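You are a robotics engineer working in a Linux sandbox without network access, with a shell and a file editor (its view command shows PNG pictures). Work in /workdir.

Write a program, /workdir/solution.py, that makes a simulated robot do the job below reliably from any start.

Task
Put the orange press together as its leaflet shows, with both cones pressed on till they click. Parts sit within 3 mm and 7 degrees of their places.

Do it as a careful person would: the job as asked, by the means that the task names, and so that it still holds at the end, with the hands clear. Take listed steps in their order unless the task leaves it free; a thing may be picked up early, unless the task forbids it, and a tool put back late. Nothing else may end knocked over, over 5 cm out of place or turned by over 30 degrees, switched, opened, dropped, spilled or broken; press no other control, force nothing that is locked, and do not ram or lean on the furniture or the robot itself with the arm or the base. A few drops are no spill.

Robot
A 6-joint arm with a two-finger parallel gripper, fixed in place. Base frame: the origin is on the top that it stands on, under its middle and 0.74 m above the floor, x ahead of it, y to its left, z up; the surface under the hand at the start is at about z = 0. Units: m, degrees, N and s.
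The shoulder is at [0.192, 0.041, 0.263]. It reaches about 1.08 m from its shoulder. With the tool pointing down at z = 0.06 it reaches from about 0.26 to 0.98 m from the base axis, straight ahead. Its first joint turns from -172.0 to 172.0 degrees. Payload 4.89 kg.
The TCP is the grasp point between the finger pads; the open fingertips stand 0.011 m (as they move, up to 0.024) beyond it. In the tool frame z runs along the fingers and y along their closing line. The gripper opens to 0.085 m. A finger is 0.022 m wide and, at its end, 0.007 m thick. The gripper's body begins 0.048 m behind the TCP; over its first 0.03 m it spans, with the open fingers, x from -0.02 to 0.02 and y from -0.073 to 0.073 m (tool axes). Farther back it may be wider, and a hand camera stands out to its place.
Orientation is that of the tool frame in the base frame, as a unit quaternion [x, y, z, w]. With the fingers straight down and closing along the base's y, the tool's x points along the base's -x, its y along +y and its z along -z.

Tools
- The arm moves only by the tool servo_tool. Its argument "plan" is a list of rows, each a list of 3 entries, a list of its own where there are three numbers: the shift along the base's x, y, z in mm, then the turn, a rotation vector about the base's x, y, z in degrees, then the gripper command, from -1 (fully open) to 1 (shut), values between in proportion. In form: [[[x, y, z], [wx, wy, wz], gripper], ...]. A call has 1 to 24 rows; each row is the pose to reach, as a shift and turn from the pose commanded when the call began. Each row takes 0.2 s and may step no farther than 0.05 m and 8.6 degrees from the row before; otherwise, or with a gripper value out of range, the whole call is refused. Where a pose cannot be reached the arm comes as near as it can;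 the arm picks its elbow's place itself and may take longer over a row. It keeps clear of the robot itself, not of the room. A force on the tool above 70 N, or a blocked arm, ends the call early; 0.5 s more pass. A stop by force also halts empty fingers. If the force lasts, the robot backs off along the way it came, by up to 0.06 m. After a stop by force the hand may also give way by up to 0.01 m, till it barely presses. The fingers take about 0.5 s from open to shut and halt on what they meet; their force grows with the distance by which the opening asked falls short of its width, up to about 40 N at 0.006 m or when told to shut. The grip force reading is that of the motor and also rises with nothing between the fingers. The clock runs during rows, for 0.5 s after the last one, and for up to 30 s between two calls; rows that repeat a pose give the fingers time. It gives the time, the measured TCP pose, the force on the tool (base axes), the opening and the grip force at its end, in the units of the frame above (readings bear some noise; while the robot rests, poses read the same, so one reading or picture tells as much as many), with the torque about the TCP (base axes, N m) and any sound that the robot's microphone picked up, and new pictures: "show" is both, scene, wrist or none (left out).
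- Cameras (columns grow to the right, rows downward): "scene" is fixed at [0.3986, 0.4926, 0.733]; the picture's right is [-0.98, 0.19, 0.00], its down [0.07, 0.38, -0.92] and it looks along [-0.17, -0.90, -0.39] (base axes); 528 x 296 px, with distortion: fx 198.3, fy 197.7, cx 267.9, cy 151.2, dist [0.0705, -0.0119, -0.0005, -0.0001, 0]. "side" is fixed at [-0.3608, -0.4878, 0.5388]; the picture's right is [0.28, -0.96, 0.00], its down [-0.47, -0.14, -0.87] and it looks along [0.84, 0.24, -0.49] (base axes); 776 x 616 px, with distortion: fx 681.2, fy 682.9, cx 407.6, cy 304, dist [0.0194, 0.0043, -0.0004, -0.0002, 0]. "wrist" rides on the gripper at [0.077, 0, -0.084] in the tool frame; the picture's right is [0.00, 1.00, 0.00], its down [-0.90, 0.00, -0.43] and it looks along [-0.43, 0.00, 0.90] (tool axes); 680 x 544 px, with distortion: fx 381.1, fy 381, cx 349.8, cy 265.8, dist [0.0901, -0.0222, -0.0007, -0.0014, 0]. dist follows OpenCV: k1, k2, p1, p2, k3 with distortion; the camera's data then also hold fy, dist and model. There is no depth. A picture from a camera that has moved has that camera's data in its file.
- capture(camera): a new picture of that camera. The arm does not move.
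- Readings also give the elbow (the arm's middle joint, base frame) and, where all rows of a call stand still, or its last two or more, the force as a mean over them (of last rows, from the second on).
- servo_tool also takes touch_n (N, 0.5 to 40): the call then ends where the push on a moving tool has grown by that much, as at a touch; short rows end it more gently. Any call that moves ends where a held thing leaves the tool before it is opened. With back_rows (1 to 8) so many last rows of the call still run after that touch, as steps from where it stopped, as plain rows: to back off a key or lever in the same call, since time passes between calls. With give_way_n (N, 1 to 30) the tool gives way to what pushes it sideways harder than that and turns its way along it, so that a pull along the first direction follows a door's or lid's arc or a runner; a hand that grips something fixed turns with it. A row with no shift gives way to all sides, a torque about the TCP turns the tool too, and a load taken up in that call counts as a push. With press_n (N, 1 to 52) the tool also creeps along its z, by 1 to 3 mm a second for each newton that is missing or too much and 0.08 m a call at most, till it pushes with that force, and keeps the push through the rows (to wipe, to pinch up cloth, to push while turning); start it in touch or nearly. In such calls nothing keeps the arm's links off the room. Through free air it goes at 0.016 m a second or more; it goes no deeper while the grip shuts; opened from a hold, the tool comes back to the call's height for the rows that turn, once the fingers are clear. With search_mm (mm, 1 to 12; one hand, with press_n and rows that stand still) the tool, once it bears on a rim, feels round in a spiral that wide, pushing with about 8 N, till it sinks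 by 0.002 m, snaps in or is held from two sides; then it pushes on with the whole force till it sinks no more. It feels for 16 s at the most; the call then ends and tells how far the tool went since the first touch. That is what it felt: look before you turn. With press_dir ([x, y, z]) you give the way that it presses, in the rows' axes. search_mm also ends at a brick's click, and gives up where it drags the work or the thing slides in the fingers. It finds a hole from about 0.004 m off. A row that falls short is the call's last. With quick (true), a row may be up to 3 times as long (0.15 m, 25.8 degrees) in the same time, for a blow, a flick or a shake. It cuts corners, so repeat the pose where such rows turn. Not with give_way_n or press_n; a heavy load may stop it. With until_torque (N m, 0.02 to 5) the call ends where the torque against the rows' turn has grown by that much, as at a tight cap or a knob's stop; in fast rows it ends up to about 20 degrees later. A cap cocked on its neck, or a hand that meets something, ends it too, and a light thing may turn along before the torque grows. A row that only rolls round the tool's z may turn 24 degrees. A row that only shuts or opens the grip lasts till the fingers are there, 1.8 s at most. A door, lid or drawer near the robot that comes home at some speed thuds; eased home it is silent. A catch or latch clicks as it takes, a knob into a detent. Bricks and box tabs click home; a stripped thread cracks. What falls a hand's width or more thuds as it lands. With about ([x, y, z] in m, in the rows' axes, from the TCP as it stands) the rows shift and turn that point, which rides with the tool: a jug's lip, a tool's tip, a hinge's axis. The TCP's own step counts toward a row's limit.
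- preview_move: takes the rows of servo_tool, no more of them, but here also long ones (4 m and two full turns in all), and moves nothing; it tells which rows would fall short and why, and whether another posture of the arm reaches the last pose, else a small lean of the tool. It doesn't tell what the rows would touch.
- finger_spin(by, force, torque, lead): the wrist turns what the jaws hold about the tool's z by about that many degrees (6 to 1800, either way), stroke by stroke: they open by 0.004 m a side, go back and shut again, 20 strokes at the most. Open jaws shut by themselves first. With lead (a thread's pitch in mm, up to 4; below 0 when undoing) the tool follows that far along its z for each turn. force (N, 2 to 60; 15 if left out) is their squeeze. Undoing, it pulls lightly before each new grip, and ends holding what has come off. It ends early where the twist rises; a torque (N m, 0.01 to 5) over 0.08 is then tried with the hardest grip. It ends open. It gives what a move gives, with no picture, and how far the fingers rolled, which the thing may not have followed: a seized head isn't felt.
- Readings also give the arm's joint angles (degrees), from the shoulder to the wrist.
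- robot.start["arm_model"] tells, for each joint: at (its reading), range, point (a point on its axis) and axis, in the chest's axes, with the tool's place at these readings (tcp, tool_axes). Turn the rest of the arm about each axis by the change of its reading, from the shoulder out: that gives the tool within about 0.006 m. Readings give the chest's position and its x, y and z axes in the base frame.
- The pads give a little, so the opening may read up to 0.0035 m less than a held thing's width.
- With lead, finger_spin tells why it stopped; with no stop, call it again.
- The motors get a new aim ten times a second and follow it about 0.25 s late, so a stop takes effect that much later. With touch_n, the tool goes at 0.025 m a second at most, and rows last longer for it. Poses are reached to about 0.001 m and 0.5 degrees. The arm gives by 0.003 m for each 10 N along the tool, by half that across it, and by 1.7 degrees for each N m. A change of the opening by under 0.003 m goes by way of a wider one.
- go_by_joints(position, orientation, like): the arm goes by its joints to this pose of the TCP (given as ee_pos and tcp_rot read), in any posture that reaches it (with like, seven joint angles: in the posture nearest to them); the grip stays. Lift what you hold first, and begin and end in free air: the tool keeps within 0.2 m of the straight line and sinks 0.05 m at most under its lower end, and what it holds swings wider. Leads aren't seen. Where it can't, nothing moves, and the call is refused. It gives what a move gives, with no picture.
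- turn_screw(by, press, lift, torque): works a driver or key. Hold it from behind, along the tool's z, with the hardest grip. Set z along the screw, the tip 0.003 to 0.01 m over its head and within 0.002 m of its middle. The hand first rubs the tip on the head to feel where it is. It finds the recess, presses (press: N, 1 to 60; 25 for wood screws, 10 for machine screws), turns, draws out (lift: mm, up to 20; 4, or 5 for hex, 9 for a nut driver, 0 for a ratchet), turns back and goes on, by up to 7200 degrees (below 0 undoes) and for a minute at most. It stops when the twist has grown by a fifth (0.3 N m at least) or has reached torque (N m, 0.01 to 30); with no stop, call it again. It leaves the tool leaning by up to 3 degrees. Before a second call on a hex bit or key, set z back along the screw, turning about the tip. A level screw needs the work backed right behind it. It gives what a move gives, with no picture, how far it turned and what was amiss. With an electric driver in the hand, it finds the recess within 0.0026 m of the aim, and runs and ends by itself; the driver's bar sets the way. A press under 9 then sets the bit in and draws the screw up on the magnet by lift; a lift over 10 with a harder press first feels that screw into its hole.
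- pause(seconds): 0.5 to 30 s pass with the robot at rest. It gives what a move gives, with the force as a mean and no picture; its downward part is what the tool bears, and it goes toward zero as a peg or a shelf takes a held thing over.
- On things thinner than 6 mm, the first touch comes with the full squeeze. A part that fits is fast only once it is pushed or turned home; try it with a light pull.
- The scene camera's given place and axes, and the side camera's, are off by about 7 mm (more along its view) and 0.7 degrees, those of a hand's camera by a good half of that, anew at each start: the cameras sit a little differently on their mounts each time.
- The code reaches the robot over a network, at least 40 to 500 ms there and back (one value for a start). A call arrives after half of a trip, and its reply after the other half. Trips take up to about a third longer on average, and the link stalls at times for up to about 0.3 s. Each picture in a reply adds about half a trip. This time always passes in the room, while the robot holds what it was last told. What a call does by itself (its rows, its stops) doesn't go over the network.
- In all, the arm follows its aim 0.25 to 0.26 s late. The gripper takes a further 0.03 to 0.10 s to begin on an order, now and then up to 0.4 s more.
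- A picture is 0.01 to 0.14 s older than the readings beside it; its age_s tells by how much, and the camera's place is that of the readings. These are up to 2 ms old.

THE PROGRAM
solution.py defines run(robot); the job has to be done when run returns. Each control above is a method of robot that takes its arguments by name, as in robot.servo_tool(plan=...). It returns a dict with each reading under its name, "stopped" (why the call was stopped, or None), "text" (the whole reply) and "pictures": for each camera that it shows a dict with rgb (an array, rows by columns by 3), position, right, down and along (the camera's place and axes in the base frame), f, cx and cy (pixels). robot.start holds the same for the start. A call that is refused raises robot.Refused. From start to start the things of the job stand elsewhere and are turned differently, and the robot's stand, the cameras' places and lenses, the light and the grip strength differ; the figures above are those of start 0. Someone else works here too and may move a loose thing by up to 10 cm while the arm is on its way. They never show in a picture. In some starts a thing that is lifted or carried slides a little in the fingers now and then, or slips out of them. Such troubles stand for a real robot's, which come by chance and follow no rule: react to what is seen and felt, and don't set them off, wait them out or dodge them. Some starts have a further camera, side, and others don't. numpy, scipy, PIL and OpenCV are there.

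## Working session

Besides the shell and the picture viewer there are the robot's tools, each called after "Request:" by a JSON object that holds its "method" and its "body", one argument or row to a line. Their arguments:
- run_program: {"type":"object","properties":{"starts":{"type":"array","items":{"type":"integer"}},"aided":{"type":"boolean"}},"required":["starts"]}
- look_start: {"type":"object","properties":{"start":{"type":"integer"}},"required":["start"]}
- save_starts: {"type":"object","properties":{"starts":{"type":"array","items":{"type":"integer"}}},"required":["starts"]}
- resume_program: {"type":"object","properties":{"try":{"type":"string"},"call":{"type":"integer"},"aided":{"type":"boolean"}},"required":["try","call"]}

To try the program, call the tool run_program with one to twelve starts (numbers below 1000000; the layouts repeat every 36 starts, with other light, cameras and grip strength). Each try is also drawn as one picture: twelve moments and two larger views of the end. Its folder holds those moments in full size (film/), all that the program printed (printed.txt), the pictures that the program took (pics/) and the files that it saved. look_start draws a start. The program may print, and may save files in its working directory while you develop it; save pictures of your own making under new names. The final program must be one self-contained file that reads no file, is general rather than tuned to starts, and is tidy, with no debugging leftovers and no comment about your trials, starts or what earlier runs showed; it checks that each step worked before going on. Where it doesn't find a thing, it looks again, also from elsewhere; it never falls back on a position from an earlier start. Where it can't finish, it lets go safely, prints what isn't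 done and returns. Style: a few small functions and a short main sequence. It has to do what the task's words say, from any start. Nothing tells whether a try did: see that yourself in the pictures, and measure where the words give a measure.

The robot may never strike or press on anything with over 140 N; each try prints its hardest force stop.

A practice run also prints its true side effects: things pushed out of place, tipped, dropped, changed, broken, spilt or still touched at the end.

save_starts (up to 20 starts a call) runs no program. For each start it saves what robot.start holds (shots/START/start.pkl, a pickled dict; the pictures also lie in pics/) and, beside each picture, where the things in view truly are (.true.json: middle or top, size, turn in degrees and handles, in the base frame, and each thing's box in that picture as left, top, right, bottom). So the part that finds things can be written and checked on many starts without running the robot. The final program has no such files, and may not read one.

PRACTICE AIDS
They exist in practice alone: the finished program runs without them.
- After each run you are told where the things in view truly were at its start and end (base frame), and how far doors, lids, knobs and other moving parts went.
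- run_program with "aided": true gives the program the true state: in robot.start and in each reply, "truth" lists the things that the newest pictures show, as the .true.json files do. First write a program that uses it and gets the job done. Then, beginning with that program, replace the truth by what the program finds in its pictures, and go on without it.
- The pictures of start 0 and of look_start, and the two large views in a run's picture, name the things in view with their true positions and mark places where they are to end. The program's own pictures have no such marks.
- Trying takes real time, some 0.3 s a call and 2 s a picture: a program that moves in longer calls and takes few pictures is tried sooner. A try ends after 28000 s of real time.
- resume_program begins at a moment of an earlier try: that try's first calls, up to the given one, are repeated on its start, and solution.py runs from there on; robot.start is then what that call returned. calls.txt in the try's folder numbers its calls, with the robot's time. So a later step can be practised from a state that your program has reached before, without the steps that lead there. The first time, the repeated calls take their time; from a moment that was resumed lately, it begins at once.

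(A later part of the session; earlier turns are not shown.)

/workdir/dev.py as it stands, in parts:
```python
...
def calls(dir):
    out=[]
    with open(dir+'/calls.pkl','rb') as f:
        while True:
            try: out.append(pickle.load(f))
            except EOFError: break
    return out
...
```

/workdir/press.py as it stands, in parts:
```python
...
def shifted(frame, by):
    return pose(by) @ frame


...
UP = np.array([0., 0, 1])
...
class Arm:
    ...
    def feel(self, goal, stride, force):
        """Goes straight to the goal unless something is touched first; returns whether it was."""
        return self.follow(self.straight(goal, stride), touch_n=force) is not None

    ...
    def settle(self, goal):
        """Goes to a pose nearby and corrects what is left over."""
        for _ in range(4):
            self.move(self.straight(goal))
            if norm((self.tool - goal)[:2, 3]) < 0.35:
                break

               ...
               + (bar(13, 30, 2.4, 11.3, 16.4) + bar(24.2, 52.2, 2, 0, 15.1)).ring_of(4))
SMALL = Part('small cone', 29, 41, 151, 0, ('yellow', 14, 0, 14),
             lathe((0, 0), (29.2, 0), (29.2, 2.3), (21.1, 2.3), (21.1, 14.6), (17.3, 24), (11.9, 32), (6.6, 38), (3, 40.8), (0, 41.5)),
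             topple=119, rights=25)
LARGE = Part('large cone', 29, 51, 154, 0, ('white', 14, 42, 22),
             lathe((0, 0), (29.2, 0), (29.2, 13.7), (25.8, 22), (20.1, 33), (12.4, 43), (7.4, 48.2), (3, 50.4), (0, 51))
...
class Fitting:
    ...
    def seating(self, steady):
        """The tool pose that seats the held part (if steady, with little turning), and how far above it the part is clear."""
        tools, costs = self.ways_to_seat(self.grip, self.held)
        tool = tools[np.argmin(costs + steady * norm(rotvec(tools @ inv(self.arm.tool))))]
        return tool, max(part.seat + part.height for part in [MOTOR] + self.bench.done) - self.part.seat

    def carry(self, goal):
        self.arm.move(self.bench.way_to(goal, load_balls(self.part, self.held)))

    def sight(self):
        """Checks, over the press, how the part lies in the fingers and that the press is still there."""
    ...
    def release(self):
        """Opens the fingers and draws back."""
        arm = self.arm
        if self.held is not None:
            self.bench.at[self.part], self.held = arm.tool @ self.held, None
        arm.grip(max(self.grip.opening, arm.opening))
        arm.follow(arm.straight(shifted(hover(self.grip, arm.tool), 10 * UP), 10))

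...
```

```bash
cd /workdir && sed -n 800,1225p final.py
```

```text
    part: Part
    height: float       # of the fingertips on the part
    width: float
    opening: float
    offset: float = 0   # from the part's axis, along the closing line
    square: bool = False
    rescue: bool = False    # serves only to fetch a fallen part out into the open


GRIPS = [Grip(JUG, 47, 26.5, 50), Grip(SPINDLE, 69.5, 11, 36, square=True), Grip(DISC, 5.5, 36, 60),
         Grip(BASKET, 28.5, 3.8, 22, offset=71.8), Grip(SWEEPER, 17.5, 28, 50), Grip(SMALL, 4, 41.5, 62),
         Grip(LARGE, 2.5, 57.7, 78), Grip(COVER, 72, 25, 50),
         Grip(SPINDLE, 40, 16.6, 30, rescue=True), Grip(SPINDLE, 12, 16.6, 30, rescue=True)]
NEVER = 1000            # the cost of what cannot be done


def seat(part, motor):
    return motor @ pose(UP * part.seat)


def awkwardness(tools):
    """A cost that is low where the camera is on the robot's side of the hand and the arm is well within its reach."""
    span = posture(tools)[1]
    yaw = wrap(bearing(tools[..., :3, 1]) - 90 - azimuth(tools[..., :3, 3]))
    return (yaw / 30) ** 2 + 0.3 * np.clip(235 - span, 0, None) + 0.2 * np.clip(span - 790, 0, None) + NEVER * ~reachable(tools)


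def tightness(room):
    return 2 * np.clip(18 - room, 0, None) + NEVER * (room < 2)


def placings(grip, held, motor, posts):
    """Tool poses that seat the part, held at this pose in the tool frame, and their costs."""
    tools = seat(grip.part, motor) @ spin(np.arange(0, 360, grip.part.period or 30)) @ inv(held)[..., None, :, :]
    balls = hand_balls(grip.width)
    room = clearance(tools, balls[balls[:, 3] > 20], posts)
    return tools, np.clip(135 - tilt(tools), 0, None) + awkwardness(tools) + tightness(room) + NEVER * grip.rescue


def standings(grip, held, spots, posts):
    """Tool poses that stand the held part on one of the spots, or at a pinch lay it there, and their costs."""
    spot, heading, lean = map(np.array, zip(*product(spots, range(0, 360, 15), range(-90, 91, 5))))
    tools = pointing(heading, lean, spot + UP * (grip.height + 27)) @ pose(-UP * fingertip(grip.width))
    askew = np.degrees(np.arccos(np.clip(held[..., :3, 2] @ tools[:, 2, :3].T, -1, 1)))
    cost = 0.3 * np.abs(lean) + awkwardness(tools) + tightness(clearance(tools, hand_balls(grip.opening), posts))
    return tools, cost + 6 * np.minimum(np.clip(askew - grip.part.rights, 0, None), 25 + np.abs(askew - grip.part.topple))


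def grasps(grip, frame, end_cost, posts, tried):
    """Tool poses that take the part so that it can be put down again, and their costs; those like the tried ones cost more."""
    leans = np.arange(-105, 106, 5) if lies(frame) else (0, 10, 20, 25, 30, 35, 40, -10, -20, -30, -40)
    yaw, lean, deep, side = np.array(list(product(range(0, 360, 15), leans, (0.6 * grip.rescue, 1), {-grip.offset, grip.offset}))).T
    rise = 11 * np.abs(np.sin(np.radians(lean))) + 0.35 * np.clip(np.abs(lean) - 90, 0, None)
    tips = np.c_[deep * np.clip(lean / 5, -6, 6), side, grip.height + rise]
    local = spin(yaw) @ pointing(0, lean, tips) @ pose(-UP * fingertip(grip.width))
    tools = frame @ local
    cost = 0.6 * (180 - tilt(tools)) + 5 * (1 - deep) + 0.5 * grip.square * np.abs(wrap(yaw, 90))
    cost += awkwardness(tools) + end_cost(grip, inv(local)) + NEVER * ~reachable(hover(grip, tools))
    cost += sum(20 * (norm(rotvec(tools @ inv(tool))) < 25) for tool in tried)
    around = [(x, y, r, min(top, frame[2, 3]) if norm(frame[:2, 3] - (x, y)) < r else top) for x, y, r, top in posts]
    cost += tightness(clearance(np.array([tools, hover(grip, tools)]), hand_balls(grip.opening), around).min(0))
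    corners = np.array([(x, y * (grip.width / 2 + 7), fingertip(grip.width)) for x in (-11, 11) for y in (-1, 1)])
    floor = apply(frame, grip.part.shape.edges[:, 0])[:, 2].min()
    cost += 30 * np.clip(floor + 1 - apply(tools, corners)[..., 2].min(-1), 0, None)
    return tools[cost < NEVER], cost[cost < NEVER]


def hover(grip, tools):
    """The tool drawn back until its fingertips are clear of the part."""
    return tools @ pose(-UP * (grip.part.height - grip.height + 20))


def load_balls(part, held):
    """Balls that stand for the held part, in the tool frame."""
    ring = spin(np.arange(0, 360, 30))[:, :3, 0] * (part.radius - 8)
    points = [ring + 8 * UP, ring + UP * min(part.height - 8, 64), [(0, 0, 8), (97 * (part is JUG), 0, 27)]]
    return np.c_[apply(held, np.vstack(points)), np.full(26, 8)]


def squeezed(grip, held):
    """Where the closing fingers leave a part that stood at this pose in the tool frame."""
    contact = apply(held, UP[None] * (grip.height + 5))[0]
    if grip.offset:
        return shifted(held, (0, np.sign(contact[1]) * grip.offset - contact[1], 0))
    level = np.degrees(np.cross(held[:3, 2], unit(held[:3, 2] * (1, 0, 1))))
    held = nudged(held, pose(contact), np.r_[0, -contact[1], 0, level])
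    return held @ spin(grip.square * wrap(bearing(held[1, :2]), 90))


def in_hand(part, view, held):
    """The part's pose in the tool frame, as gripped or else as it has slid since, and how well that fits."""
    frame, pivot = view.tool @ held, view.tool @ pose(UP * 18)
    firm, loose = (1, 0.5, 1, 1.5, 2, 2), np.array([5, 1, 5, 8 if part is BASKET else 2, 8, 4])
    fits = [refine(part.shape, [view], frame, pivot, firm),
            refine(part.shape, [view], frame, pivot, loose, start=search(part.shape, [view], frame, pivot, loose))]
    scores = [agreement(part.shape, [view], fit) for fit in fits]
    best = int(scores[1] > scores[0] + 0.05)
    return inv(view.tool) @ fits[best], scores[best]


# ---------------------------------------------------------------- the work area

class Bench:
    """Keeps track of where things are, by looking."""

    def __init__(self, arm):
        self.arm, self.lens = arm, np.zeros(7)
        self.at = {}            # the poses of the motor and of the loose parts
        self.done = []          # the parts that are in place
        self.holder = []        # the spindle's holder, as a post
        self.stood = {}         # where things stood at first: the area that is known to be open

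    def posts(self, but=None):
        placed = {part: seat(part, self.at[MOTOR]) for part in self.done}
        return self.holder + [p for part, frame in {**self.at, **placed}.items() if part is not but for p in post(part, frame)]

    def room(self, but=None):
        """The posts, and a fence around where things have been seen: walls may stand beyond it."""
        seen = [*self.stood.values(), *(frame[:3, 3] for frame in self.at.values())]
        return self.posts(but) + (fence(seen) if self.stood else [])

    def free_spots(self, part, near):
        """The nearest places on the table, at and between those where things stood, that have room for the part."""
        places = np.array([(a + b) / 2 for a, b in combinations_with_replacement(self.stood.values(), 2)]) * (1, 1, 0)
        cramped = np.clip(70 - gaps(places[:, None], 0, self.posts(but=part)), 0, None)
        return places[np.argsort(norm(places - near) + 20 * cramped)[:6]]

    def press(self):
        """The motor with what is on it so far, as one part."""
        top = [part for part in [MOTOR] + self.done if part in (MOTOR, JUG, DISC, BASKET)][-1]
        shape = reduce(add, [part.shape.moved(pose(UP * part.seat)) for part in [MOTOR] + self.done])
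        return replace(MOTOR, shape=shape, patch=top.patch[:3] + (top.patch[3] + top.seat,))

    def way_to(self, goal, load=()):
        balls = np.array([*hand_balls(max(self.arm.width, self.arm.opening)), *load])
        return safest_route(self.arm.tool, goal, balls, self.posts(), 25 if len(load) else 40)

    def plan(self, tools, over=np.copy, load=()):
        """The first of the tool poses that the arm can reach, and the way to the pose over it."""
        for tool in tools:
            path = self.way_to(over(tool), load)
            if self.arm.can_follow([*path, tool]):
                return tool, path
        raise Failed('the hand cannot get there')

    def view(self):
        picture = self.arm.picture()
        return View(picture, self.arm.tool, self.arm.width, self.lens)

    def look(self, target, heading, incline=35, distance=200):
        self.arm.opening = OPEN
        self.arm.move(self.plan(viewpoints(target, heading, self.room(), incline, distance))[1])
        return self.view()

    def scan(self, turn=0):
        """Views of the whole work area, from two rings of places high over it."""
        angles = np.arange(-85, 66, 30) + turn
        angles = angles if azimuth(self.arm.tool[:3, 3]) < -10 else angles[::-1]
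        self.arm.opening, views = OPEN, []
        for radius, height, lean, ring in ((424, 290, -20, angles), (500, 320, 22, angles[::-1])):
            for angle in ring:
                self.arm.follow(self.way_to(from_polar(np.array([angle, radius, height, 0, 0, -lean]))))
                views.append(self.view())
        return views

    def survey(self):
        """Finds the motor, corrects the camera on it, and finds the other parts."""
        views = self.scan()
        for rough in islice(guesses(MOTOR, views, SHOULDER, 1100), 1):
            self.at[MOTOR] = rough
        self.measure_press()
        for part in (BASKET, DISC, SMALL, COVER, SWEEPER, SPINDLE, JUG, LARGE):
            for frame in islice(spots(part, views, guesses(part, views, self.at[MOTOR][:3, 3], 700, self.posts())), 1):
                self.at[part] = frame
        self.stood = {part: frame[:3, 3] for part, frame in self.at.items()}

    def sightings(self, part):
        """Yields where the part is thought to be and, as long as that disappoints, where else it is seen:
        around and below that place, then all over the work area."""
        model, blockers = (self.press(), []) if part is MOTOR else (part, [(self.press().shape, self.at[MOTOR])])
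        solid, taken = ([], []) if part is MOTOR else ([(*self.at[MOTOR][:2, 3], MOTOR.radius, 45)], self.posts(but=part))
        if part in self.at:
            last = self.at[part][:3, 3]
            yield self.at[part]
            views = [self.look(last * (1, 1, 0) + 40 * UP, heading, 25, 330) for heading in (-40, 40)]
            yield from spots(model, views, guesses(model, views, last, 220, solid, stances(model, last[2])), blockers, 1.4)
        for turn, within, least in ((15, 150, LIKELY), (-12, 350, 0.9 * SURE)):
            views = self.scan(turn)
            if part in self.stood:
                rough_poses = guesses(model, views, [*self.stood.values()], within, taken, stances(model, 0))
                yield from spots(model, views, rough_poses, blockers, least=least)
            else:
                yield from spots(model, views, guesses(model, views, SHOULDER, 1100, taken), blockers)
        raise Stuck(f'the {part.name} was not found')

    def measure_press(self):
        """Measures the press from four sides, which also corrects the camera."""
        press, lens = self.press(), self.lens.copy()
        for rough in self.sightings(MOTOR):
            self.at[MOTOR] = rough
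            target = apply(rough, UP[None] * (press.patch[3] - 10))[0]
            views = [self.look(target, *how) for how in ((-80, 25), (-30, 50, 280), (0, 15), (80, 25))]
            for frame in islice(spots(press, views[-1:], chain([rough], guesses(press, views[-1:], target, 140))), 1):
                frame = calibrate(press, views, frame)
                if min(agreement(press.shape, [view], frame) for view in views) > LIKELY:
                    self.at[MOTOR] = frame
                    return
            self.lens[:] = lens

    def measure(self, part):
        """Returns two close views that agree on where the part is."""
        blockers = [(self.press().shape, self.at[MOTOR])]
        for rough in self.sightings(part):
            self.at[part] = rough
            views = [self.look(middle(part, rough)[:3, 3], heading) for heading in (-40, 40)]
            placed = norm((rough - seat(part, self.at[MOTOR]))[:3, 3]) < 10
            frame, fit = locate(part, views, rough, (0.5 if placed else 1) * play(part), blockers)
            seen = min(agreement(part.shape, [view], frame, blockers) for view in views)
            if seen > SURE or (seen > 0.8 * LIKELY and fit > LIKELY):
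                self.at[part] = frame
                return views

    def stand_back(self):
        """Takes the open hand up and away from the work."""
        self.arm.opening = OPEN
        with suppress(Failed):
            self.arm.move(self.way_to(from_polar(np.array([azimuth(self.arm.tool[:3, 3]), 380, 340, 0, 0, 0]))))

    def shows_press(self, view, blockers):
        """Whether the view shows the press where it was."""
        press, motor = self.press().shape, self.at[MOTOR]
        frame = search(press, [view], motor, pose(motor[:3, 3]), np.array([6, 6, 0, 0, 0, 4]), blockers)
        here, there = (agreement(press, [view], f, blockers) for f in (motor, frame))
        return max(here, there) > 0.16 and (there < 1.5 * here or norm((frame - motor)[:3, 3]) < 4)

    def seated(self, part):
        """Whether the part, as last measured, is in its place; a cone may still stand a little proud."""
        miss = inv(seat(part, self.at[MOTOR])) @ self.at[part]
        turn = wrap(bearing(miss[:3, 0]), part.period or 1)
        return norm(miss[:3, 3]) < (7 if part in CONES else 3) and max(tilt(miss), abs(turn)) < 7


# ---------------------------------------------------------------- fitting one part

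class Fitting:
    def __init__(self, bench, part):
        self.bench, self.arm, self.part = bench, bench.arm, part
        self.grips = [grip for grip in GRIPS if grip.part is part]
        self.grip = self.grips[0]
        self.held = None        # the part's pose in the tool frame while the hand has it
        self.origin = None      # where it was taken from
        self.tried = []         # the grasps so far
        self.press_moved = self.press_measured = False

    def ways_to_seat(self, grip, held):
        return placings(grip, held, self.bench.at[MOTOR], self.bench.posts(but=self.part))

    def ways_to_stand(self, grip, held):
        return standings(grip, held, self.bench.free_spots(self.part, self.origin[:3, 3]), self.bench.room(but=self.part))

    def end_cost(self, grip, held):
        """The least cost of seating the part or, if it lay, of setting it down."""
        ends = [self.ways_to_seat] + [self.ways_to_stand] * int(lies(self.origin))
        return np.min([end(grip, held)[1].min(-1) for end in ends], axis=0)

    def choose_grasps(self):
        """Settles on the grip that suits the part's pose best; returns tool poses for it."""
        options = [(grip, *grasps(grip, self.origin, self.end_cost, self.bench.room(but=self.part), self.tried))
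                   for grip in self.grips if lies(self.origin) or not grip.rescue]
        self.grip, tools, costs = min(options, key=lambda option: option[2].min(initial=NEVER))
        return ranked(tools, costs)

    def approach(self, views):
        """Brings the open hand over the part and checks on it from there; returns the grasp and the part's pose."""
        arm, bench, part, frame = self.arm, self.bench, self.part, self.origin
        tools = self.choose_grasps()
        arm.opening = self.grip.opening
        tool, path = bench.plan(tools, partial(hover, self.grip))
        self.tried.append(tool)
        arm.move(path)
        close, blockers = bench.view(), [(bench.press().shape, bench.at[MOTOR])]
        if agreement(part.shape, [close], frame, blockers) < 0.18:
            raise Failed(f'the {part.name} has moved')
        better = refine(part.shape, views + [close], frame, middle(part, frame), play(part) / 3, blockers)
        return better @ inv(frame) @ tool, better

    def pick(self, views):
        """Takes the measured part and lifts it."""
        arm, bench, part = self.arm, self.bench, self.part
        self.origin = bench.at[part]
        tool, frame = self.approach(views)
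        arm.settle(hover(self.grip, tool))
        arm.feel(tool, 2.5, 6)
        if norm((arm.tool - tool)[:3, 3]) > 4:
            raise Failed(f'something is in the way of the fingers at the {part.name}')
        arm.heard = ''
        arm.grip(0)
        if abs(arm.width - self.grip.width) > 2.5:
            raise Failed(f'the {part.name} was not gripped well')
        self.held, self.origin = squeezed(self.grip, inv(arm.tool) @ frame), frame
        del bench.at[part]
        if part is SPINDLE and not bench.holder:
            bench.holder = [(*frame[:2, 3], 13, frame[2, 3] + 24)]
        arm.move(arm.straight(shifted(arm.tool, UP * (45 if part is SPINDLE else 25)), 6))

    def seating(self, steady):
        """The tool pose that seats the held part (if steady, with little turning), and how far above it the part is clear."""
        tools, costs = self.ways_to_seat(self.grip, self.held)
        tool = tools[np.argmin(costs + steady * norm(rotvec(tools @ inv(self.arm.tool))))]
        return tool, max(part.seat + part.height for part in [MOTOR] + self.bench.done) - self.part.seat

    def carry(self, goal):
        self.arm.move(self.bench.way_to(goal, load_balls(self.part, self.held)))

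    def sight(self):
        """Checks, over the press, how the part lies in the fingers and that the press is still there."""
        view = self.bench.view()
        held, fit = in_hand(self.part, view, self.held)
        if fit < 0.8 * LIKELY:
            raise Failed(f'the {self.part.name} has shifted in the fingers')
        self.held = held
        self.press_moved = not (self.press_measured or self.bench.shows_press(view, [(self.part.shape, view.tool @ held)]))
        if self.press_moved:
            raise Failed('the press has moved')

    def lower(self, tool):
        """Lowers the part until it rests; returns whether that is in its seat."""
        arm = self.arm
        touched = arm.feel(shifted(tool, -5 * UP), 1.2, 6)
        if touched and (arm.tool - tool)[2, 3] > 5 and 'snap' not in arm.heard:
            arm.wriggle()
            touched = arm.feel(shifted(arm.tool, UP * ((tool - arm.tool)[2, 3] - 5)), 1.2, 4)
        if self.part in CONES and 'snap' not in arm.heard and (arm.tool - tool)[2, 3] < 7:
            touched = arm.feel(shifted(arm.tool, -10 * UP), 0.7, 14)
        return 'snap' in arm.heard or (touched and (arm.tool - tool)[2, 3] < 5)

    def place(self):
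        """Carries the held part over the press, lowers it home and lets go."""
        arm, (tool, clear) = self.arm, self.seating(False)
        self.carry(shifted(tool, UP * (clear + 28)))
        for _ in range(3):
            self.sight()
            tool, clear = self.seating(True)
            arm.settle(shifted(tool, UP * (clear + 10)))
            if self.lower(tool):
                return self.release()
            arm.move(arm.straight(shifted(arm.tool, UP * (clear + 28 + (tool - arm.tool)[2, 3])), 6))
        raise Failed(f'the {self.part.name} did not go in')

    def set_down(self):
        """Puts the held part on a free spot, on its foot if the hand can lean far enough."""
        arm, bench, part = self.arm, self.bench, self.part
        tool, path = bench.plan(ranked(*self.ways_to_stand(self.grip, self.held)), partial(shifted, by=35 * UP), load_balls(part, self.held))
        arm.move(path)
        arm.feel(shifted(tool, UP * (10 - tool[2, 3])), 1.5, 3)
        self.release()
        if not lies(bench.at[part]):
            bench.at[part] = shifted(STANDING, bench.at[part][:3, 3] * (1, 1, 0))

    def put_down(self):
        if self.end_cost(self.grip, self.held) < self.ways_to_seat(self.grip, self.held)[1].min():
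            self.set_down()
        else:
            self.place()

    def release(self):
        """Opens the fingers and draws back."""
        arm = self.arm
        if self.held is not None:
            self.bench.at[self.part], self.held = arm.tool @ self.held, None
        arm.grip(max(self.grip.opening, arm.opening))
        arm.follow(arm.straight(shifted(hover(self.grip, arm.tool), 10 * UP), 10))

    def let_go(self):
        """Frees the hand; a part that is still in it goes back to where it was taken from."""
        with suppress(Failed):
            if self.held is not None and self.arm.width > EMPTY:
                tool = self.origin @ inv(self.held)
                self.carry(shifted(tool, 45 * UP))
                self.arm.feel(shifted(tool, -15 * UP), 2, 5)
        self.release()

    def click(self):
        """Presses on the cone's tip with the fingers together."""
        arm, tip = self.arm, apply(seat(self.part, self.bench.at[MOTOR]), UP[None] * self.part.height)[0]
        tool = pointing(azimuth(tip), 0, tip + UP * fingertip(0))
        arm.opening = 1
        arm.move(self.bench.way_to(shifted(tool, 30 * UP)))
        arm.feel(shifted(tool, -12 * UP), 1, 25)
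        arm.move(arm.straight(shifted(tool, 30 * UP)))

    def complete(self):
        """Works on the part until a look shows it in its place, and a cone has clicked."""
        bench, part = self.bench, self.part
        self.arm.heard, pressed = '', False
        for _ in range(12):
            try:
                if self.press_moved:
                    bench.measure_press()
                    self.press_moved, self.press_measured = False, True
                views = bench.measure(part)
                if not bench.seated(part):
                    self.pick(views)
                    self.put_down()
                elif part in CONES and 'snap' not in self.arm.heard and not pressed:
                    self.click()
                    pressed = True
                else:
                    del bench.at[part]
                    return bench.done.append(part)
            except Failed as trouble:
                print(f'Trying again: {trouble}.')
                self.let_go()
        raise Stuck(f'the {part.name} could not be put on')


def run(robot):
    bench = Bench(Arm(robot))
    try:
        bench.survey()
        for part in PARTS:
            Fitting(bench, part).complete()
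        print('The press is put together.')
    except (Failed, Stuck) as trouble:
        print(f'Stopped: {trouble}. Not in place:', ', '.join(part.name for part in PARTS if part not in bench.done))
    bench.stand_back()
```

```bash
cd /workdir && cat devrun.py chaos.py sm.py final.sh build.sh; grep -n "# DEV" src/*.py | cut -c1-170; awk 'length>130{print FILENAME": "FNR": "length}' final.py; python3 -m pyflakes final.py 2>&1 | head
```

```text
import sys; sys.path.insert(0,'/workdir')
import os; os.environ['OMP_NUM_THREADS']=os.environ['OPENBLAS_NUM_THREADS']='1'
import dev, press, chaos, numpy as np, traceback, time, json, re
def run(robot):
    so=sys.stdout; sys.stdout=open('out.txt','w',buffering=1); np.set_printoptions(suppress=True,linewidth=200); t=time.time()
    s=re.findall(r'start(\d+)',os.getcwd())[-1]; faults=json.load(open('/workdir/faults.json')).get(s)
    if faults: chaos.install(faults,int(s))
    try: press.run(dev.Log(robot))
    except Exception: traceback.print_exc(file=sys.stdout); print(traceback.format_exc().splitlines()[-1],file=so)
    print('real',round(time.time()-t),'cpu',round(time.process_time()))
"""Practice only: injects faults into press.Fitting."""
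import numpy as np, press
from press import *
def install(faults, seed):
    rng=np.random.default_rng(seed); F=press.Fitting; place,seating=F.place,F.seating
    def drop(s):
        s.arm.grip(s.grip.width+14); s.arm.move(s.arm.straight(shifted(hover(s.grip,s.arm.tool),UP*15),10)) if s.low else None; s.arm.grip(0) if not s.low else None
        if s.low: s.arm.grip(0)
    def myplace(s):
        todo=faults.get(s.part.name,[]); f=todo.pop(0) if todo else None; arm=s.arm; s.err=np.zeros(3); s.low=False
        if f: print('FAULT',f)
        if f=='topple':
            s.low=True; b=s.bench; o=b.stood[s.part]; m=b.at[MOTOR][:3,3]
            for k in range(3000):
                at=(o+(m-o)*rng.uniform(0,0.8))*(1,1,0)+np.r_[rng.uniform(-90,90,2),(rng.uniform(125,150) if s.part is SPINDLE else rng.uniform(60,110))]
                g=pointing(rng.uniform(0,360),rng.choice([-1,1])*(25 if s.part is SPINDLE else rng.uniform(68,85)),at)
                c=clearance(np.array([g,shifted(hover(s.grip,g),UP*15)]),np.vstack([hand_balls(70),load_balls(s.part,s.held)]),b.room()).min()
                if c>15 and reachable(g) and reachable(hover(s.grip,g)) and gaps(at[None]*(1,1,0),40,b.posts())>0 and arm.can_follow(b.way_to(g,load_balls(s.part,s.held))): break
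            else: print('no topple pose'); return place(s)
            print('topple at',at.round()); s.carry(g); drop(s)
        if f=='late':
            tool,clear=s.seating(False); a=rng.uniform(0,6.3); r=rng.uniform(8,45); print('off',round(r))
            s.carry(shifted(tool,UP*(clear+28)+r*np.array([np.cos(a),np.sin(a),0]))); drop(s)
        if f=='high':
            tool,clear=s.seating(False); s.carry(shifted(tool,UP*(clear+28))); arm.settle(shifted(tool,UP*(clear+10))); arm.feel(shifted(tool,UP*12),2,2); drop(s)
        if f=='press':
            a=rng.uniform(0,6.3); r=rng.uniform(20,70); print('off',round(r)); m=s.bench.at[MOTOR]
            s.bench.at[MOTOR]=shifted(m@spin(rng.uniform(-20,20)),r*np.array([np.cos(a),np.sin(a),0]))
        if isinstance(f,(int,float)):
            a=rng.uniform(0,6.3); s.err=f*np.array([np.cos(a),np.sin(a),0])
        return place(s)
    def myseating(s,steady):
        t,c=seating(s,steady); return shifted(t,getattr(s,'err',0*UP)),c
    F.place,F.seating=myplace,myseating
"""Compact summary of dev runs: troubles, worst check, forces."""
import sys,re,numpy as np
for d in sys.argv[1:]:
    part='survey'; ev=[]; worst=0; wt=0; spots={}; t=''; low=[]
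    for l in open(d+'/out.txt'):
        l=re.sub(r'np.float64','',l.strip()); nums=lambda s:[float(x) for x in re.findall(r'-?\d+\.?\d*(?:e-?\d+)?',s)]
        if l.startswith('=='): part=l[3:8]
        elif l.startswith('Trying'): ev.append(part+':'+('SLIP' if 'left the tool' in l else l[14:60]))
        elif l.startswith(('wriggled','clicked','FAULT')): ev.append(part+':'+l.split()[0])
        elif l.startswith('check'):
            v=nums(l); worst=max(worst,np.linalg.norm(v[:3])); wt=max(wt,v[3],abs(v[4]))
        elif l.startswith('in hand'):
            v=nums(l)
            if np.abs(v[:3]).max()>2.5 or np.abs(v[3:6]).max()>4: ev.append(f'{part}:slid{np.abs(v[:3]).max():.0f}/{np.abs(v[3:6]).max():.0f}q{v[6]}')
        elif l.startswith('measured'):
            v=nums(l)
            if min(v[-2:])<0.36: low.append(f'{part}{min(v[-2:])}')
        elif l.startswith(('Stopped','Trace')): ev.append(l[:90])
        elif l.startswith('real'): t=l
    print(d[5:],t,'worst %.1f/%.1f'%(worst,wt),ev,'lowq',low)
#!/bin/bash
cd /workdir && ./build.sh && grep -v '# DEV$' press.py > final.py && python3 -m pyflakes final.py 2>/dev/null; python3 -c "import final"
#!/bin/bash
cd /workdir && cat src/*.py > press.py
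src/g_find.py:116:        print('   spot', part.name, rough[:3, 3].round(), frame[:3, 3].round(1), round(tilt(frame), 1), round(fit, 2))  # DEV
src/h_grasp.py:71:    k = np.argmin(cost); print('   grasp', grip.height, yaw[k], lean[k], deep[k], 'cost', cost[k].round(1))  # DEV
src/h_grasp.py:104:    for f, q in zip(fits, scores): d = inv(pivot) @ f @ inv(frame) @ pivot; print('   in hand', d[:3, 3].round(1), rotvec(d).round(1), round(q, 2))  # 
src/i_job.py:107:                print('lens', self.lens.round(2), frame[:3, 3].round(1), bearing(frame[:3, 0]).round(1), np.round([agreement(press.shape, [view], frame) 
src/i_job.py:122:            print('  measured', frame[:3, 3].round(1), round(tilt(frame), 1), bearing(frame[:3, 0]).round(1), np.round([fit, seen], 2))  # DEV
src/i_job.py:138:        print('  press seen', round(here, 2), round(there, 2), (frame - motor)[:2, 3].round(1))  # DEV
src/i_job.py:145:        if norm(miss[:2, 3]) < 40: print('  check', miss[:3, 3].round(1), round(tilt(miss), 1), turn.round(1))  # DEV
src/i_job.py:188:        print('  hover', round(agreement(part.shape, [close], frame, blockers), 2))  # DEV
src/i_job.py:192:        print('  refit', (better - frame)[:3, 3].round(1), round(tilt(better), 1))  # DEV
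src/i_job.py:202:        print('  at grasp', (inv(tool) @ arm.tool)[:3, 3].round(1), arm.reply['stopped'])  # DEV
src/i_job.py:207:        print('  width', arm.width)  # DEV
src/i_job.py:240:        print('  lowered', (arm.tool - tool)[:3, 3].round(1), touched, arm.heard, arm.width)  # DEV
src/i_job.py:243:            print('  wriggled', (arm.tool - tool)[:3, 3].round(1), arm.reply['stopped'], arm.heard, arm.width)  # DEV
src/i_job.py:245:            print('  lowered', (arm.tool - tool)[:3, 3].round(1), touched, arm.heard, arm.width)  # DEV
src/i_job.py:248:            print('  pressed', (arm.tool - tool)[:3, 3].round(1), touched, arm.heard, arm.width)  # DEV
src/i_job.py:268:        print('  stand at', tool[:3, 3].round(), 'lean', round(180 - tilt(tool)), 'askew', round(tilt(tool @ self.held)))  # DEV
src/i_job.py:271:        print('  stood', (self.arm.tool @ self.held)[:3, 3].round(1), self.arm.reply['stopped'], self.arm.reply['wrist_force'])  # DEV
src/i_job.py:306:        print('  clicked', (arm.tool - tool)[:3, 3].round(1), arm.heard)  # DEV
src/i_job.py:339:            print('==', part.name, bench.arm.reply['time'])  # DEV
src/i_job.py:340:            robot.tag = part.name  # DEV
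final.py: 452: 135
final.py: 555: 139
final.py: 624: 132
final.py: 637: 135
final.py: 851: 132
final.py: 1152: 141
python3.13: No module named pyflakes
```

```bash
cd /workdir && python3 - <<'E'
s=open('chaos.py').read()
s=s.replace("        if isinstance(f,(int,float)):","""        if f=='noclick':
            tool,clear=s.seating(False); s.carry(shifted(tool,UP*(clear+28))); s.sight(); tool,clear=s.seating(True); arm.settle(shifted(tool,UP*(clear+10)))
            arm.feel(shifted(tool,UP*rng.uniform(4,7)),1,1.5); print('let go',(arm.tool-tool)[:3,3].round(1),arm.heard); return s.release()
        if isinstance(f,(int,float)):""")
open('chaos.py','w').write(s)
import json
json.dump({str(k):{'small cone':['noclick'],'large cone':['noclick']} for k in (117,118,119)},open('faults.json','w'))
E
cp devrun.py solution.py; ./build.sh
```

```text
(no output)
```

Request:
{"method": "run_program", "body": {
  "starts": [117,118,119,120,121,122]
}}

```text
start 117: the program ran to its end; ended at 592 s after 324 calls; force stops 0; side effects: none; picture: runs/026_start117/film.png
truly, at the start (base frame, m): press motor middle [0.48, -0.284, 0.04], turned 180.0 degrees; juice jug middle [0.676, -0.195, 0.044], turned -179.0 degrees; drive spindle middle [0.317, -0.22, 0.056], turned 179.0 degrees; pulp disc middle [0.907, -0.282, 0.017], turned 146.0 degrees; strainer basket middle [0.096, -0.389, 0.027], turned -90.0 degrees; pulp sweeper middle [0.663, -0.35, 0.021], turned -159.0 degrees; dust cover middle [0.285, -0.399, 0.053], turned -33.0 degrees; small cone middle [0.259, -0.119, 0.021], turned -169.0 degrees; large cone middle [0.851, -0.148, 0.034], turned 91.0 degrees; parts board middle [0.216, -0.304, 0.016], turned 179.0 degrees
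truly, at the end (base frame, m): press motor middle [0.48, -0.284, 0.04], turned -180.0 degrees; juice jug middle [0.462, -0.284, 0.104], turned 180.0 degrees; drive spindle middle [0.48, -0.284, 0.116], turned -180.0 degrees; pulp disc middle [0.48, -0.284, 0.123], turned 120.0 degrees; strainer basket middle [0.48, -0.284, 0.136], turned -31.0 degrees; pulp sweeper middle [0.48, -0.284, 0.137], turned -180.0 degrees; dust cover middle [0.48, -0.284, 0.188], turned -3.0 degrees; small cone middle [0.48, -0.284, 0.171], turned -169.0 degrees; large cone middle [0.48, -0.284, 0.179], turned 61.0 degrees; parts board middle [0.216, -0.304, 0.016], turned 179.0 degrees

start 118: the program ran to its end; ended at 578 s after 313 calls; force stops 0; side effects: none; picture: runs/026_start118/film.png
truly, at the start (base frame, m): press motor middle [0.527, -0.253, 0.04], turned 178.0 degrees; juice jug middle [0.727, -0.264, 0.044], turned -180.0 degrees; drive spindle middle [0.36, -0.224, 0.056], turned -176.0 degrees; pulp disc middle [0.9, -0.395, 0.019], turned 101.0 degrees; strainer basket middle [0.447, -0.55, 0.019], turned 73.0 degrees; pulp sweeper middle [0.623, -0.409, 0.019], turned 94.0 degrees; dust cover middle [0.258, -0.273, 0.053], turned -177.0 degrees; small cone middle [0.255, -0.457, 0.029], turned 109.0 degrees; large cone middle [0.87, -0.219, 0.034], turned -45.0 degrees; parts board middle [0.785, -0.334, 0.004], turned 180.0 degrees
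truly, at the end (base frame, m): press motor middle [0.527, -0.253, 0.04], turned 178.0 degrees; juice jug middle [0.509, -0.252, 0.104], turned 178.0 degrees; drive spindle middle [0.527, -0.253, 0.116], turned 178.0 degrees; pulp disc middle [0.526, -0.253, 0.123], turned 88.0 degrees; strainer basket middle [0.526, -0.252, 0.136], turned 101.0 degrees; pulp sweeper middle [0.527, -0.253, 0.137], turned 88.0 degrees; dust cover middle [0.527, -0.253, 0.188], turned -150.0 degrees; small cone middle [0.527, -0.253, 0.171], turned 139.0 degrees; large cone middle [0.527, -0.253, 0.179], turned -46.0 degrees; parts board middle [0.267, -0.316, 0.016], turned -176.0 degrees

start 119: the program ran to its end; ended at 593 s after 317 calls; force stops 0; side effects: none; picture: runs/026_start119/film.png
truly, at the start (base frame, m): press motor middle [0.53, -0.334, 0.04], turned 180.0 degrees; juice jug middle [0.724, -0.263, 0.044], turned 179.0 degrees; drive spindle middle [0.367, -0.26, 0.056], turned -179.0 degrees; pulp disc middle [0.868, -0.417, 0.019], turned 179.0 degrees; strainer basket middle [0.344, -0.411, 0.027], turned -179.0 degrees; pulp sweeper middle [0.703, -0.418, 0.021], turned -162.0 degrees; dust cover middle [0.261, -0.187, 0.051], turned 177.0 degrees; small cone middle [0.202, -0.42, 0.029], turned -144.0 degrees; large cone middle [0.912, -0.182, 0.032], turned -44.0 degrees
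truly, at the end (base frame, m): press motor middle [0.53, -0.334, 0.04], turned 180.0 degrees; juice jug middle [0.512, -0.334, 0.104], turned 180.0 degrees; drive spindle middle [0.53, -0.334, 0.116], turned 180.0 degrees; pulp disc middle [0.53, -0.335, 0.123], turned 180.0 degrees; strainer basket middle [0.53, -0.335, 0.136], turned -152.0 degrees; pulp sweeper middle [0.53, -0.334, 0.137], turned 179.0 degrees; dust cover middle [0.53, -0.334, 0.188], turned -153.0 degrees; small cone middle [0.53, -0.334, 0.171], turned -112.0 degrees; large cone middle [0.53, -0.334, 0.179], turned -104.0 degrees; parts board middle [0.268, -0.346, 0.016], turned -179.0 degrees

start 120: the program ran to its end; ended at 564 s after 295 calls; force stops 0; side effects: none; picture: runs/026_start120/film.png
truly, at the start (base frame, m): press motor middle [0.53, -0.334, 0.04], turned 180.0 degrees; juice jug middle [0.742, -0.155, 0.041], turned 130.0 degrees; drive spindle middle [0.379, -0.275, 0.056], turned 177.0 degrees; pulp disc middle [0.93, -0.37, 0.019], turned -103.0 degrees; strainer basket middle [0.346, -0.425, 0.027], turned 177.0 degrees; pulp sweeper middle [0.73, -0.395, 0.021], turned 114.0 degrees; dust cover middle [0.199, -0.281, 0.053], turned 177.0 degrees; small cone middle [0.144, -0.511, 0.026], turned -64.0 degrees; large cone middle [0.571, -0.15, 0.026], turned 17.0 degrees; parts board middle [0.785, -0.334, 0.004], turned 180.0 degrees
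truly, at the end (base frame, m): press motor middle [0.53, -0.334, 0.04], turned 180.0 degrees; juice jug middle [0.512, -0.334, 0.104], turned 180.0 degrees; drive spindle middle [0.53, -0.334, 0.116], turned -179.0 degrees; pulp disc middle [0.53, -0.334, 0.123], turned -120.0 degrees; strainer basket middle [0.53, -0.335, 0.136], turned -153.0 degrees; pulp sweeper middle [0.53, -0.334, 0.137], turned 91.0 degrees; dust cover middle [0.53, -0.335, 0.188], turned -153.0 degrees; small cone middle [0.53, -0.334, 0.171], turned -4.0 degrees; large cone middle [0.53, -0.334, 0.179], turned -13.0 degrees; parts board middle [0.275, -0.355, 0.016], turned 177.0 degrees

start 121: the program ran to its end; ended at 515 s after 284 calls; force stops 0; side effects: none; picture: runs/026_start121/film.png
truly, at the start (base frame, m): press motor middle [0.53, -0.334, 0.04], turned 180.0 degrees; juice jug middle [0.745, -0.158, 0.041], turned 137.0 degrees; drive spindle middle [0.378, -0.255, 0.056], turned 179.0 degrees; pulp disc middle [0.903, -0.378, 0.019], turned -175.0 degrees; strainer basket middle [0.384, -0.508, 0.025], turned 85.0 degrees; pulp sweeper middle [0.709, -0.42, 0.021], turned -162.0 degrees; dust cover middle [0.198, -0.267, 0.053], turned 179.0 degrees; small cone middle [0.146, -0.488, 0.027], turned -179.0 degrees; large cone middle [0.962, -0.266, 0.031], turned -158.0 degrees; parts board middle [0.276, -0.338, 0.016], turned 179.0 degrees
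truly, at the end (base frame, m): press motor middle [0.53, -0.334, 0.04], turned -180.0 degrees; juice jug middle [0.512, -0.334, 0.104], turned -180.0 degrees; drive spindle middle [0.53, -0.335, 0.116], turned 180.0 degrees; pulp disc middle [0.53, -0.334, 0.123], turned -180.0 degrees; strainer basket middle [0.53, -0.335, 0.136], turned 115.0 degrees; pulp sweeper middle [0.53, -0.335, 0.137], turned -180.0 degrees; dust cover middle [0.53, -0.334, 0.188], turned -151.0 degrees; small cone middle [0.53, -0.335, 0.171], turned -119.0 degrees; large cone middle [0.53, -0.335, 0.179], turned 171.0 degrees; parts board middle [0.276, -0.338, 0.016], turned 179.0 degrees

start 122: the program ran to its end; ended at 514 s after 291 calls; force stops 0; side effects: none; picture: runs/026_start122/film.png
truly, at the start (base frame, m): press motor middle [0.53, -0.334, 0.04], turned 180.0 degrees; juice jug middle [0.73, -0.26, 0.044], turned -174.0 degrees; drive spindle middle [0.373, -0.275, 0.056], turned -179.0 degrees; pulp disc middle [0.964, -0.359, 0.018], turned 32.0 degrees; strainer basket middle [0.329, -0.446, 0.027], turned 157.0 degrees; pulp sweeper middle [0.506, -0.484, 0.013], turned -178.0 degrees; dust cover middle [0.273, -0.253, 0.053], turned 172.0 degrees; small cone middle [0.15, -0.505, 0.029], turned 45.0 degrees; large cone middle [0.879, -0.208, 0.034], turned -175.0 degrees; parts board middle [0.273, -0.361, 0.016], turned -179.0 degrees
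truly, at the end (base frame, m): press motor middle [0.53, -0.334, 0.04], turned -180.0 degrees; juice jug middle [0.512, -0.334, 0.104], turned -180.0 degrees; drive spindle middle [0.53, -0.334, 0.116], turned 180.0 degrees; pulp disc middle [0.53, -0.334, 0.123], turned 0.0 degrees; strainer basket middle [0.53, -0.334, 0.136], turned -172.0 degrees; pulp sweeper middle [0.529, -0.335, 0.137], turned 180.0 degrees; dust cover middle [0.53, -0.334, 0.188], turned 172.0 degrees; small cone middle [0.53, -0.334, 0.171], turned 75.0 degrees; large cone middle [0.53, -0.334, 0.179], turned 156.0 degrees; parts board middle [0.273, -0.361, 0.016], turned -179.0 degrees
```

```bash
cd /workdir && python3 sm.py runs/026*; for s in 117 118 119; do echo $s; sed -n '/== small/,/== cover/p' runs/026_start$s/out.txt | grep -E "let go|check|clicked|Trying|lowered|pressed" | sed 's/np.float64//g' | cut -c1-120; done
```

```text
026_start117 real 733 cpu 74 worst 1.9/3.9 ['small:FAULT', 'small:clicked', 'large:FAULT', 'large:clicked'] lowq ['spind0.34']
026_start118 real 663 cpu 73 worst 1.6/0.5 ['small:FAULT', 'small:clicked', 'large:FAULT', 'large:clicked', 'large:the arm stopped on its way: out of reach.'] lowq []
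026_start119 real 716 cpu 70 worst 1.6/0.9 ['spind:slid3/14q0.25', 'pulp :slid5/1q0.54', 'small:FAULT', 'small:slid1/9q0.48', 'small:clicked', 'small:the arm stopped on its way: out of reach.', 'large:FAULT', 'large:clicked', 'large:the arm stopped on its way: out of reach.'] lowq []
026_start120 real 690 cpu 71 worst 0.9/0.9 [] lowq []
026_start121 real 642 cpu 69 worst 1.0/0.8 [] lowq []
026_start122 real 618 cpu 67 worst 0.9/0.6 ['small:slid1/8q0.47'] lowq []
117
let go [-0.3  0.3  6.6] 
  check [0.6 0.2 1.4] 0.9 0.3
  clicked [ 2.1 -1.1 -0.8] snap
  check [0.5 0.3 0.5] 0.7 0.3
let go [-0.7 -0.1  4.4] 
  check [0.3 0.1 1.9] 0.6 -0.1
  clicked [ 1.3 -1.8 -0.6] snap
  check [0.4 0.5 0.3] 0.6 -0.1
118
let go [0.2 0.3 7.2] 
  check [ 0.3 -0.1  0.8] 0.5 0.2
  clicked [ 0.7 -0.6 -1. ] snap
  check [ 0.4 -0.4 -0.3] 0.5 0.2
let go [-0.5 -0.1  6.5] 
  check [0.2 0.  0.9] 0.4 0.4
  clicked [ 1.7 -1.7 -1.7] snap
Trying again: the arm stopped on its way: out of reach.
  check [ 0.4 -0.3 -0.4] 0.3 0.4
119
let go [-0.2  0.1  7.6] 
  check [0.3 0.  0.5] 0.6 0.2
  clicked [ 1.3 -1.5 -1.8] snap
Trying again: the arm stopped on its way: out of reach.
  check [ 0.3  0.3 -0.1] 0.2 0.2
let go [ 0.4 -0.2  5.9] 
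  check [-0.2  0.3  0.8] 0.4 0.1
  clicked [ 1.5 -0.8 -1.4] snap
Trying again: the arm stopped on its way: out of reach.
  check [ 0.2  0.3 -0.3] 0.2 0.1
```

```bash
cd /workdir && cat dev.py | head -50; grep -n -B3 -A6 "clicked" runs/026_start119/out.txt | sed 's/np.float64//g' | cut -c1-200 | head -40; ls runs/026_start119 runs/026_start119/log | head -20
```

```text
"""Development helpers: logging wrapper and loaders."""
import os, pickle, json, glob, time
import numpy as np, cv2
NAMES={'press motor':'motor','juice jug':'jug','drive spindle':'spindle','pulp disc':'disc','strainer basket':'basket','pulp sweeper':'sweeper','small cone':'small','large cone':'large','dust cover':'cover'}
def truth(start):
    T={}
    for f in glob.glob(f'/workdir/shots/{start%36}/pics/*.true.json'):
        for t in json.load(open(f))['things']:
            if t['name'] in NAMES: T[NAMES[t['name']]]=t
    return T
def which(robot):
    p=np.array(robot.start['ee_pos']); j=robot.start['pictures']['scene']['position']
    return p,j
class Log:
    def __init__(s,robot,dir='log'):
        s.r=robot; s.start=robot.start; s.Refused=robot.Refused; s.dir=dir; os.makedirs(dir,exist_ok=True); s.n=0; s.tag=''
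        s.f=open(dir+'/calls.pkl','wb'); s.keep('start',{},robot.start)
    def keep(s,name,k,rep):
        r={a:b for a,b in rep.items() if a!='pictures'}; r['pictures']={}
        p=(rep.get('pictures') or {}).get('wrist')
        if p is not None:
            cv2.imwrite(f'{s.dir}/v{s.n:03d}.png',p['rgb'][:,:,::-1]); r['pictures']['wrist']={a:b for a,b in p.items() if a!='rgb'}
        pickle.dump((s.n,name,k,r,s.tag),s.f); s.f.flush(); s.n+=1
    def __getattr__(s,name):
        f=getattr(s.r,name)
        def g(**k):
            rep=f(**k); s.keep(name,k,rep); return rep
        return g
def calls(dir):
    out=[]
    with open(dir+'/calls.pkl','rb') as f:
        while True:
            try: out.append(pickle.load(f))
            except EOFError: break
    return out
def shots(dir):
    out=[]
    for n,name,k,r,tag in calls(dir):
        if 'wrist' in r['pictures']:
            r['pictures']['wrist']['rgb']=cv2.imread(f'{dir}/v{n:03d}.png')[:,:,::-1].copy(); r['n']=n; r['tag']=tag; out.append(r)
    return out
87-let go [-0.2  0.1  7.6] 
88-  measured [ 529.9 -334.6  151.5] 0.6 30.5 [0.61 0.58]
89-  check [0.3 0.  0.5] 0.6 0.2
90:  clicked [ 1.3 -1.5 -1.8] snap
91-Trying again: the arm stopped on its way: out of reach.
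92-  measured [ 529.9 -334.8  150.9] 0.2 30.5 [0.63 0.6 ]
93-  check [ 0.3  0.3 -0.1] 0.2 0.2
94-== large cone 444.5
95-  measured [ 911.8 -188.8    6.5] 13.6 -0.2 [0.76 0.72]
96-   grasp 2.5 30.0 10.0 1.0 cost 9.0
--
105-let go [ 0.4 -0.2  5.9] 
106-  measured [ 530.3 -334.9  154.8] 0.4 -59.7 [0.64 0.6 ]
107-  check [-0.2  0.3  0.8] 0.4 0.1
108:  clicked [ 1.5 -0.8 -1.4] snap
109-Trying again: the arm stopped on its way: out of reach.
110-  measured [ 530.  -334.9  153.7] 0.2 -59.7 [0.54 0.51]
111-  check [ 0.2  0.3 -0.3] 0.2 0.1
112-== cover 528.9
113-  measured [ 260.5 -191.8    7.3] 5.8 -0.0 [0.53 0.51]
114-   grasp 72 300.0 -20.0 1.0 cost 9.6
runs/026_start119:
calls.txt
film
film.png
log
out.txt
pics
printed.txt
solution.py

runs/026_start119/log:
calls.pkl
v000.png
v002.png
v004.png
v006.png
v008.png
v010.png
v012.png
v014.png
```

```bash
cd /workdir && python3 - <<'E'
import dev, numpy as np
from scipy.spatial.transform import Rotation as R
C=dev.calls('runs/026_start119/log')
for i,(n,name,k,r,tag) in enumerate(C):
    if k.get('touch_n')==25 and tag=='small cone':
        for n,name,k,r,tag in C[i-2:i+4]:
            print(n,name,{a:b for a,b in k.items() if a!='plan'},len(k.get('plan',[])),k['plan'][-1], np.round(1000*np.array(r.get('ee_pos',[0])),1), R.from_quat(r['tcp_rot']).as_euler('xyz',degrees=True).round(1) if 'tcp_rot' in r else '', r.get('wrist_force'), r.get('moment'), r.get('stopped'), r.get('heard'))
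E
```

```text
226 servo_tool {'show': 'wrist'} 2 [[0.0, 0.0, 0.0], [-0.0, -0.0, 0.0], -1.0] [ 514.2 -336.1  286.2] [ 179.9   17.6 -175.5] [0.1, 0.0, 0.0] [0.01, 0.01, -0.01] None None
227 servo_tool {} 6 [[15.921, 1.505, -40.2], [4.686, 17.367, -39.645], 0.9764705882352941] [ 530.4 -334.5  245. ] [-1.799e+02 -1.000e-01  1.447e+02] [-0.2, 0.4, 0.0] [-0.03, 0.01, -0.01] None None
228 servo_tool {'touch_n': 25} 20 [[-0.133, -0.045, -19.524], [0.035, -0.069, -0.079], 0.9764705882352941] [ 529.9 -333.9  225.9] [-1.800e+02 -1.000e-01  1.447e+02] [-0.8, 0.4, 0.4] [-0.01, 0.01, -0.02] None None
229 servo_tool {'touch_n': 25} 20 [[0.234, -0.691, -19.948], [-0.038, -0.102, -0.157], 0.9764705882352941] [ 531.4 -336.3  214.5] [-179.9    0.3  144.7] [1.0, -0.6, 18.1] [0.05, -0.02, -0.01] None snap
230 servo_tool {'touch_n': 25} 2 [[-1.279, 1.705, -10.5], [0.288, 0.149, -0.165], 0.9764705882352941] [ 531.4 -336.1  214.2] [179.9   0.8 144.3] [0.5, 0.0, 39.7] [0.09, -0.04, 0.03] None None
231 servo_tool {} 2 [[-1.279, 1.505, 31.8], [0.353, 0.729, 0.307], 0.9764705882352941] [ 527.1 -331.4  226.6] [-179.9   -1.1  144.5] [0.7, 0.1, 0.4] [0.0, 0.01, -0.01] None None
227 servo_tool {} 6 [[15.921, 1.505, -40.2], [4.686, 17.367, -39.645], 0.9764705882352941] [ 530.4 -334.5  245. ] [-1.799e+02 -1.000e-01  1.447e+02] [-0.2, 0.4, 0.0] [-0.03, 0.01, -0.01] None None
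228 servo_tool {'touch_n': 25} 20 [[-0.133, -0.045, -19.524], [0.035, -0.069, -0.079], 0.9764705882352941] [ 529.9 -333.9  225.9] [-1.800e+02 -1.000e-01  1.447e+02] [-0.8, 0.4, 0.4] [-0.01, 0.01, -0.02] None None
229 servo_tool {'touch_n': 25} 20 [[0.234, -0.691, -19.948], [-0.038, -0.102, -0.157], 0.9764705882352941] [ 531.4 -336.3  214.5] [-179.9    0.3  144.7] [1.0, -0.6, 18.1] [0.05, -0.02, -0.01] None snap
230 servo_tool {'touch_n': 25} 2 [[-1.279, 1.705, -10.5], [0.288, 0.149, -0.165], 0.9764705882352941] [ 531.4 -336.1  214.2] [179.9   0.8 144.3] [0.5, 0.0, 39.7] [0.09, -0.04, 0.03] None None
231 servo_tool {} 2 [[-1.279, 1.505, 31.8], [0.353, 0.729, 0.307], 0.9764705882352941] [ 527.1 -331.4  226.6] [-179.9   -1.1  144.5] [0.7, 0.1, 0.4] [0.0, 0.01, -0.01] None None
232 servo_tool {} 1 [[0.0, 0.0, 0.0], [-0.0, -0.0, 0.0], -0.45882352941176463] [ 527.1 -331.4  226.5] [-179.8   -1.   144.5] [0.1, 0.8, -0.2] [0.02, 0.04, 0.01] None None
228 servo_tool {'touch_n': 25} 20 [[-0.133, -0.045, -19.524], [0.035, -0.069, -0.079], 0.9764705882352941] [ 529.9 -333.9  225.9] [-1.800e+02 -1.000e-01  1.447e+02] [-0.8, 0.4, 0.4] [-0.01, 0.01, -0.02] None None
229 servo_tool {'touch_n': 25} 20 [[0.234, -0.691, -19.948], [-0.038, -0.102, -0.157], 0.9764705882352941] [ 531.4 -336.3  214.5] [-179.9    0.3  144.7] [1.0, -0.6, 18.1] [0.05, -0.02, -0.01] None snap
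230 servo_tool {'touch_n': 25} 2 [[-1.279, 1.705, -10.5], [0.288, 0.149, -0.165], 0.9764705882352941] [ 531.4 -336.1  214.2] [179.9   0.8 144.3] [0.5, 0.0, 39.7] [0.09, -0.04, 0.03] None None
231 servo_tool {} 2 [[-1.279, 1.505, 31.8], [0.353, 0.729, 0.307], 0.9764705882352941] [ 527.1 -331.4  226.6] [-179.9   -1.1  144.5] [0.7, 0.1, 0.4] [0.0, 0.01, -0.01] None None
232 servo_tool {} 1 [[0.0, 0.0, 0.0], [-0.0, -0.0, 0.0], -0.45882352941176463] [ 527.1 -331.4  226.5] [-179.8   -1.   144.5] [0.1, 0.8, -0.2] [0.02, 0.04, 0.01] None None
233 servo_tool {} 7 [[0.943, -0.422, 66.991], [-0.0, -0.0, 0.0], -0.45882352941176463] [ 529.2 -331.9  294.3] [-179.8   -1.   144.5] [0.4, 0.6, 0.1] [-0.03, 0.03, 0.0] None None
```

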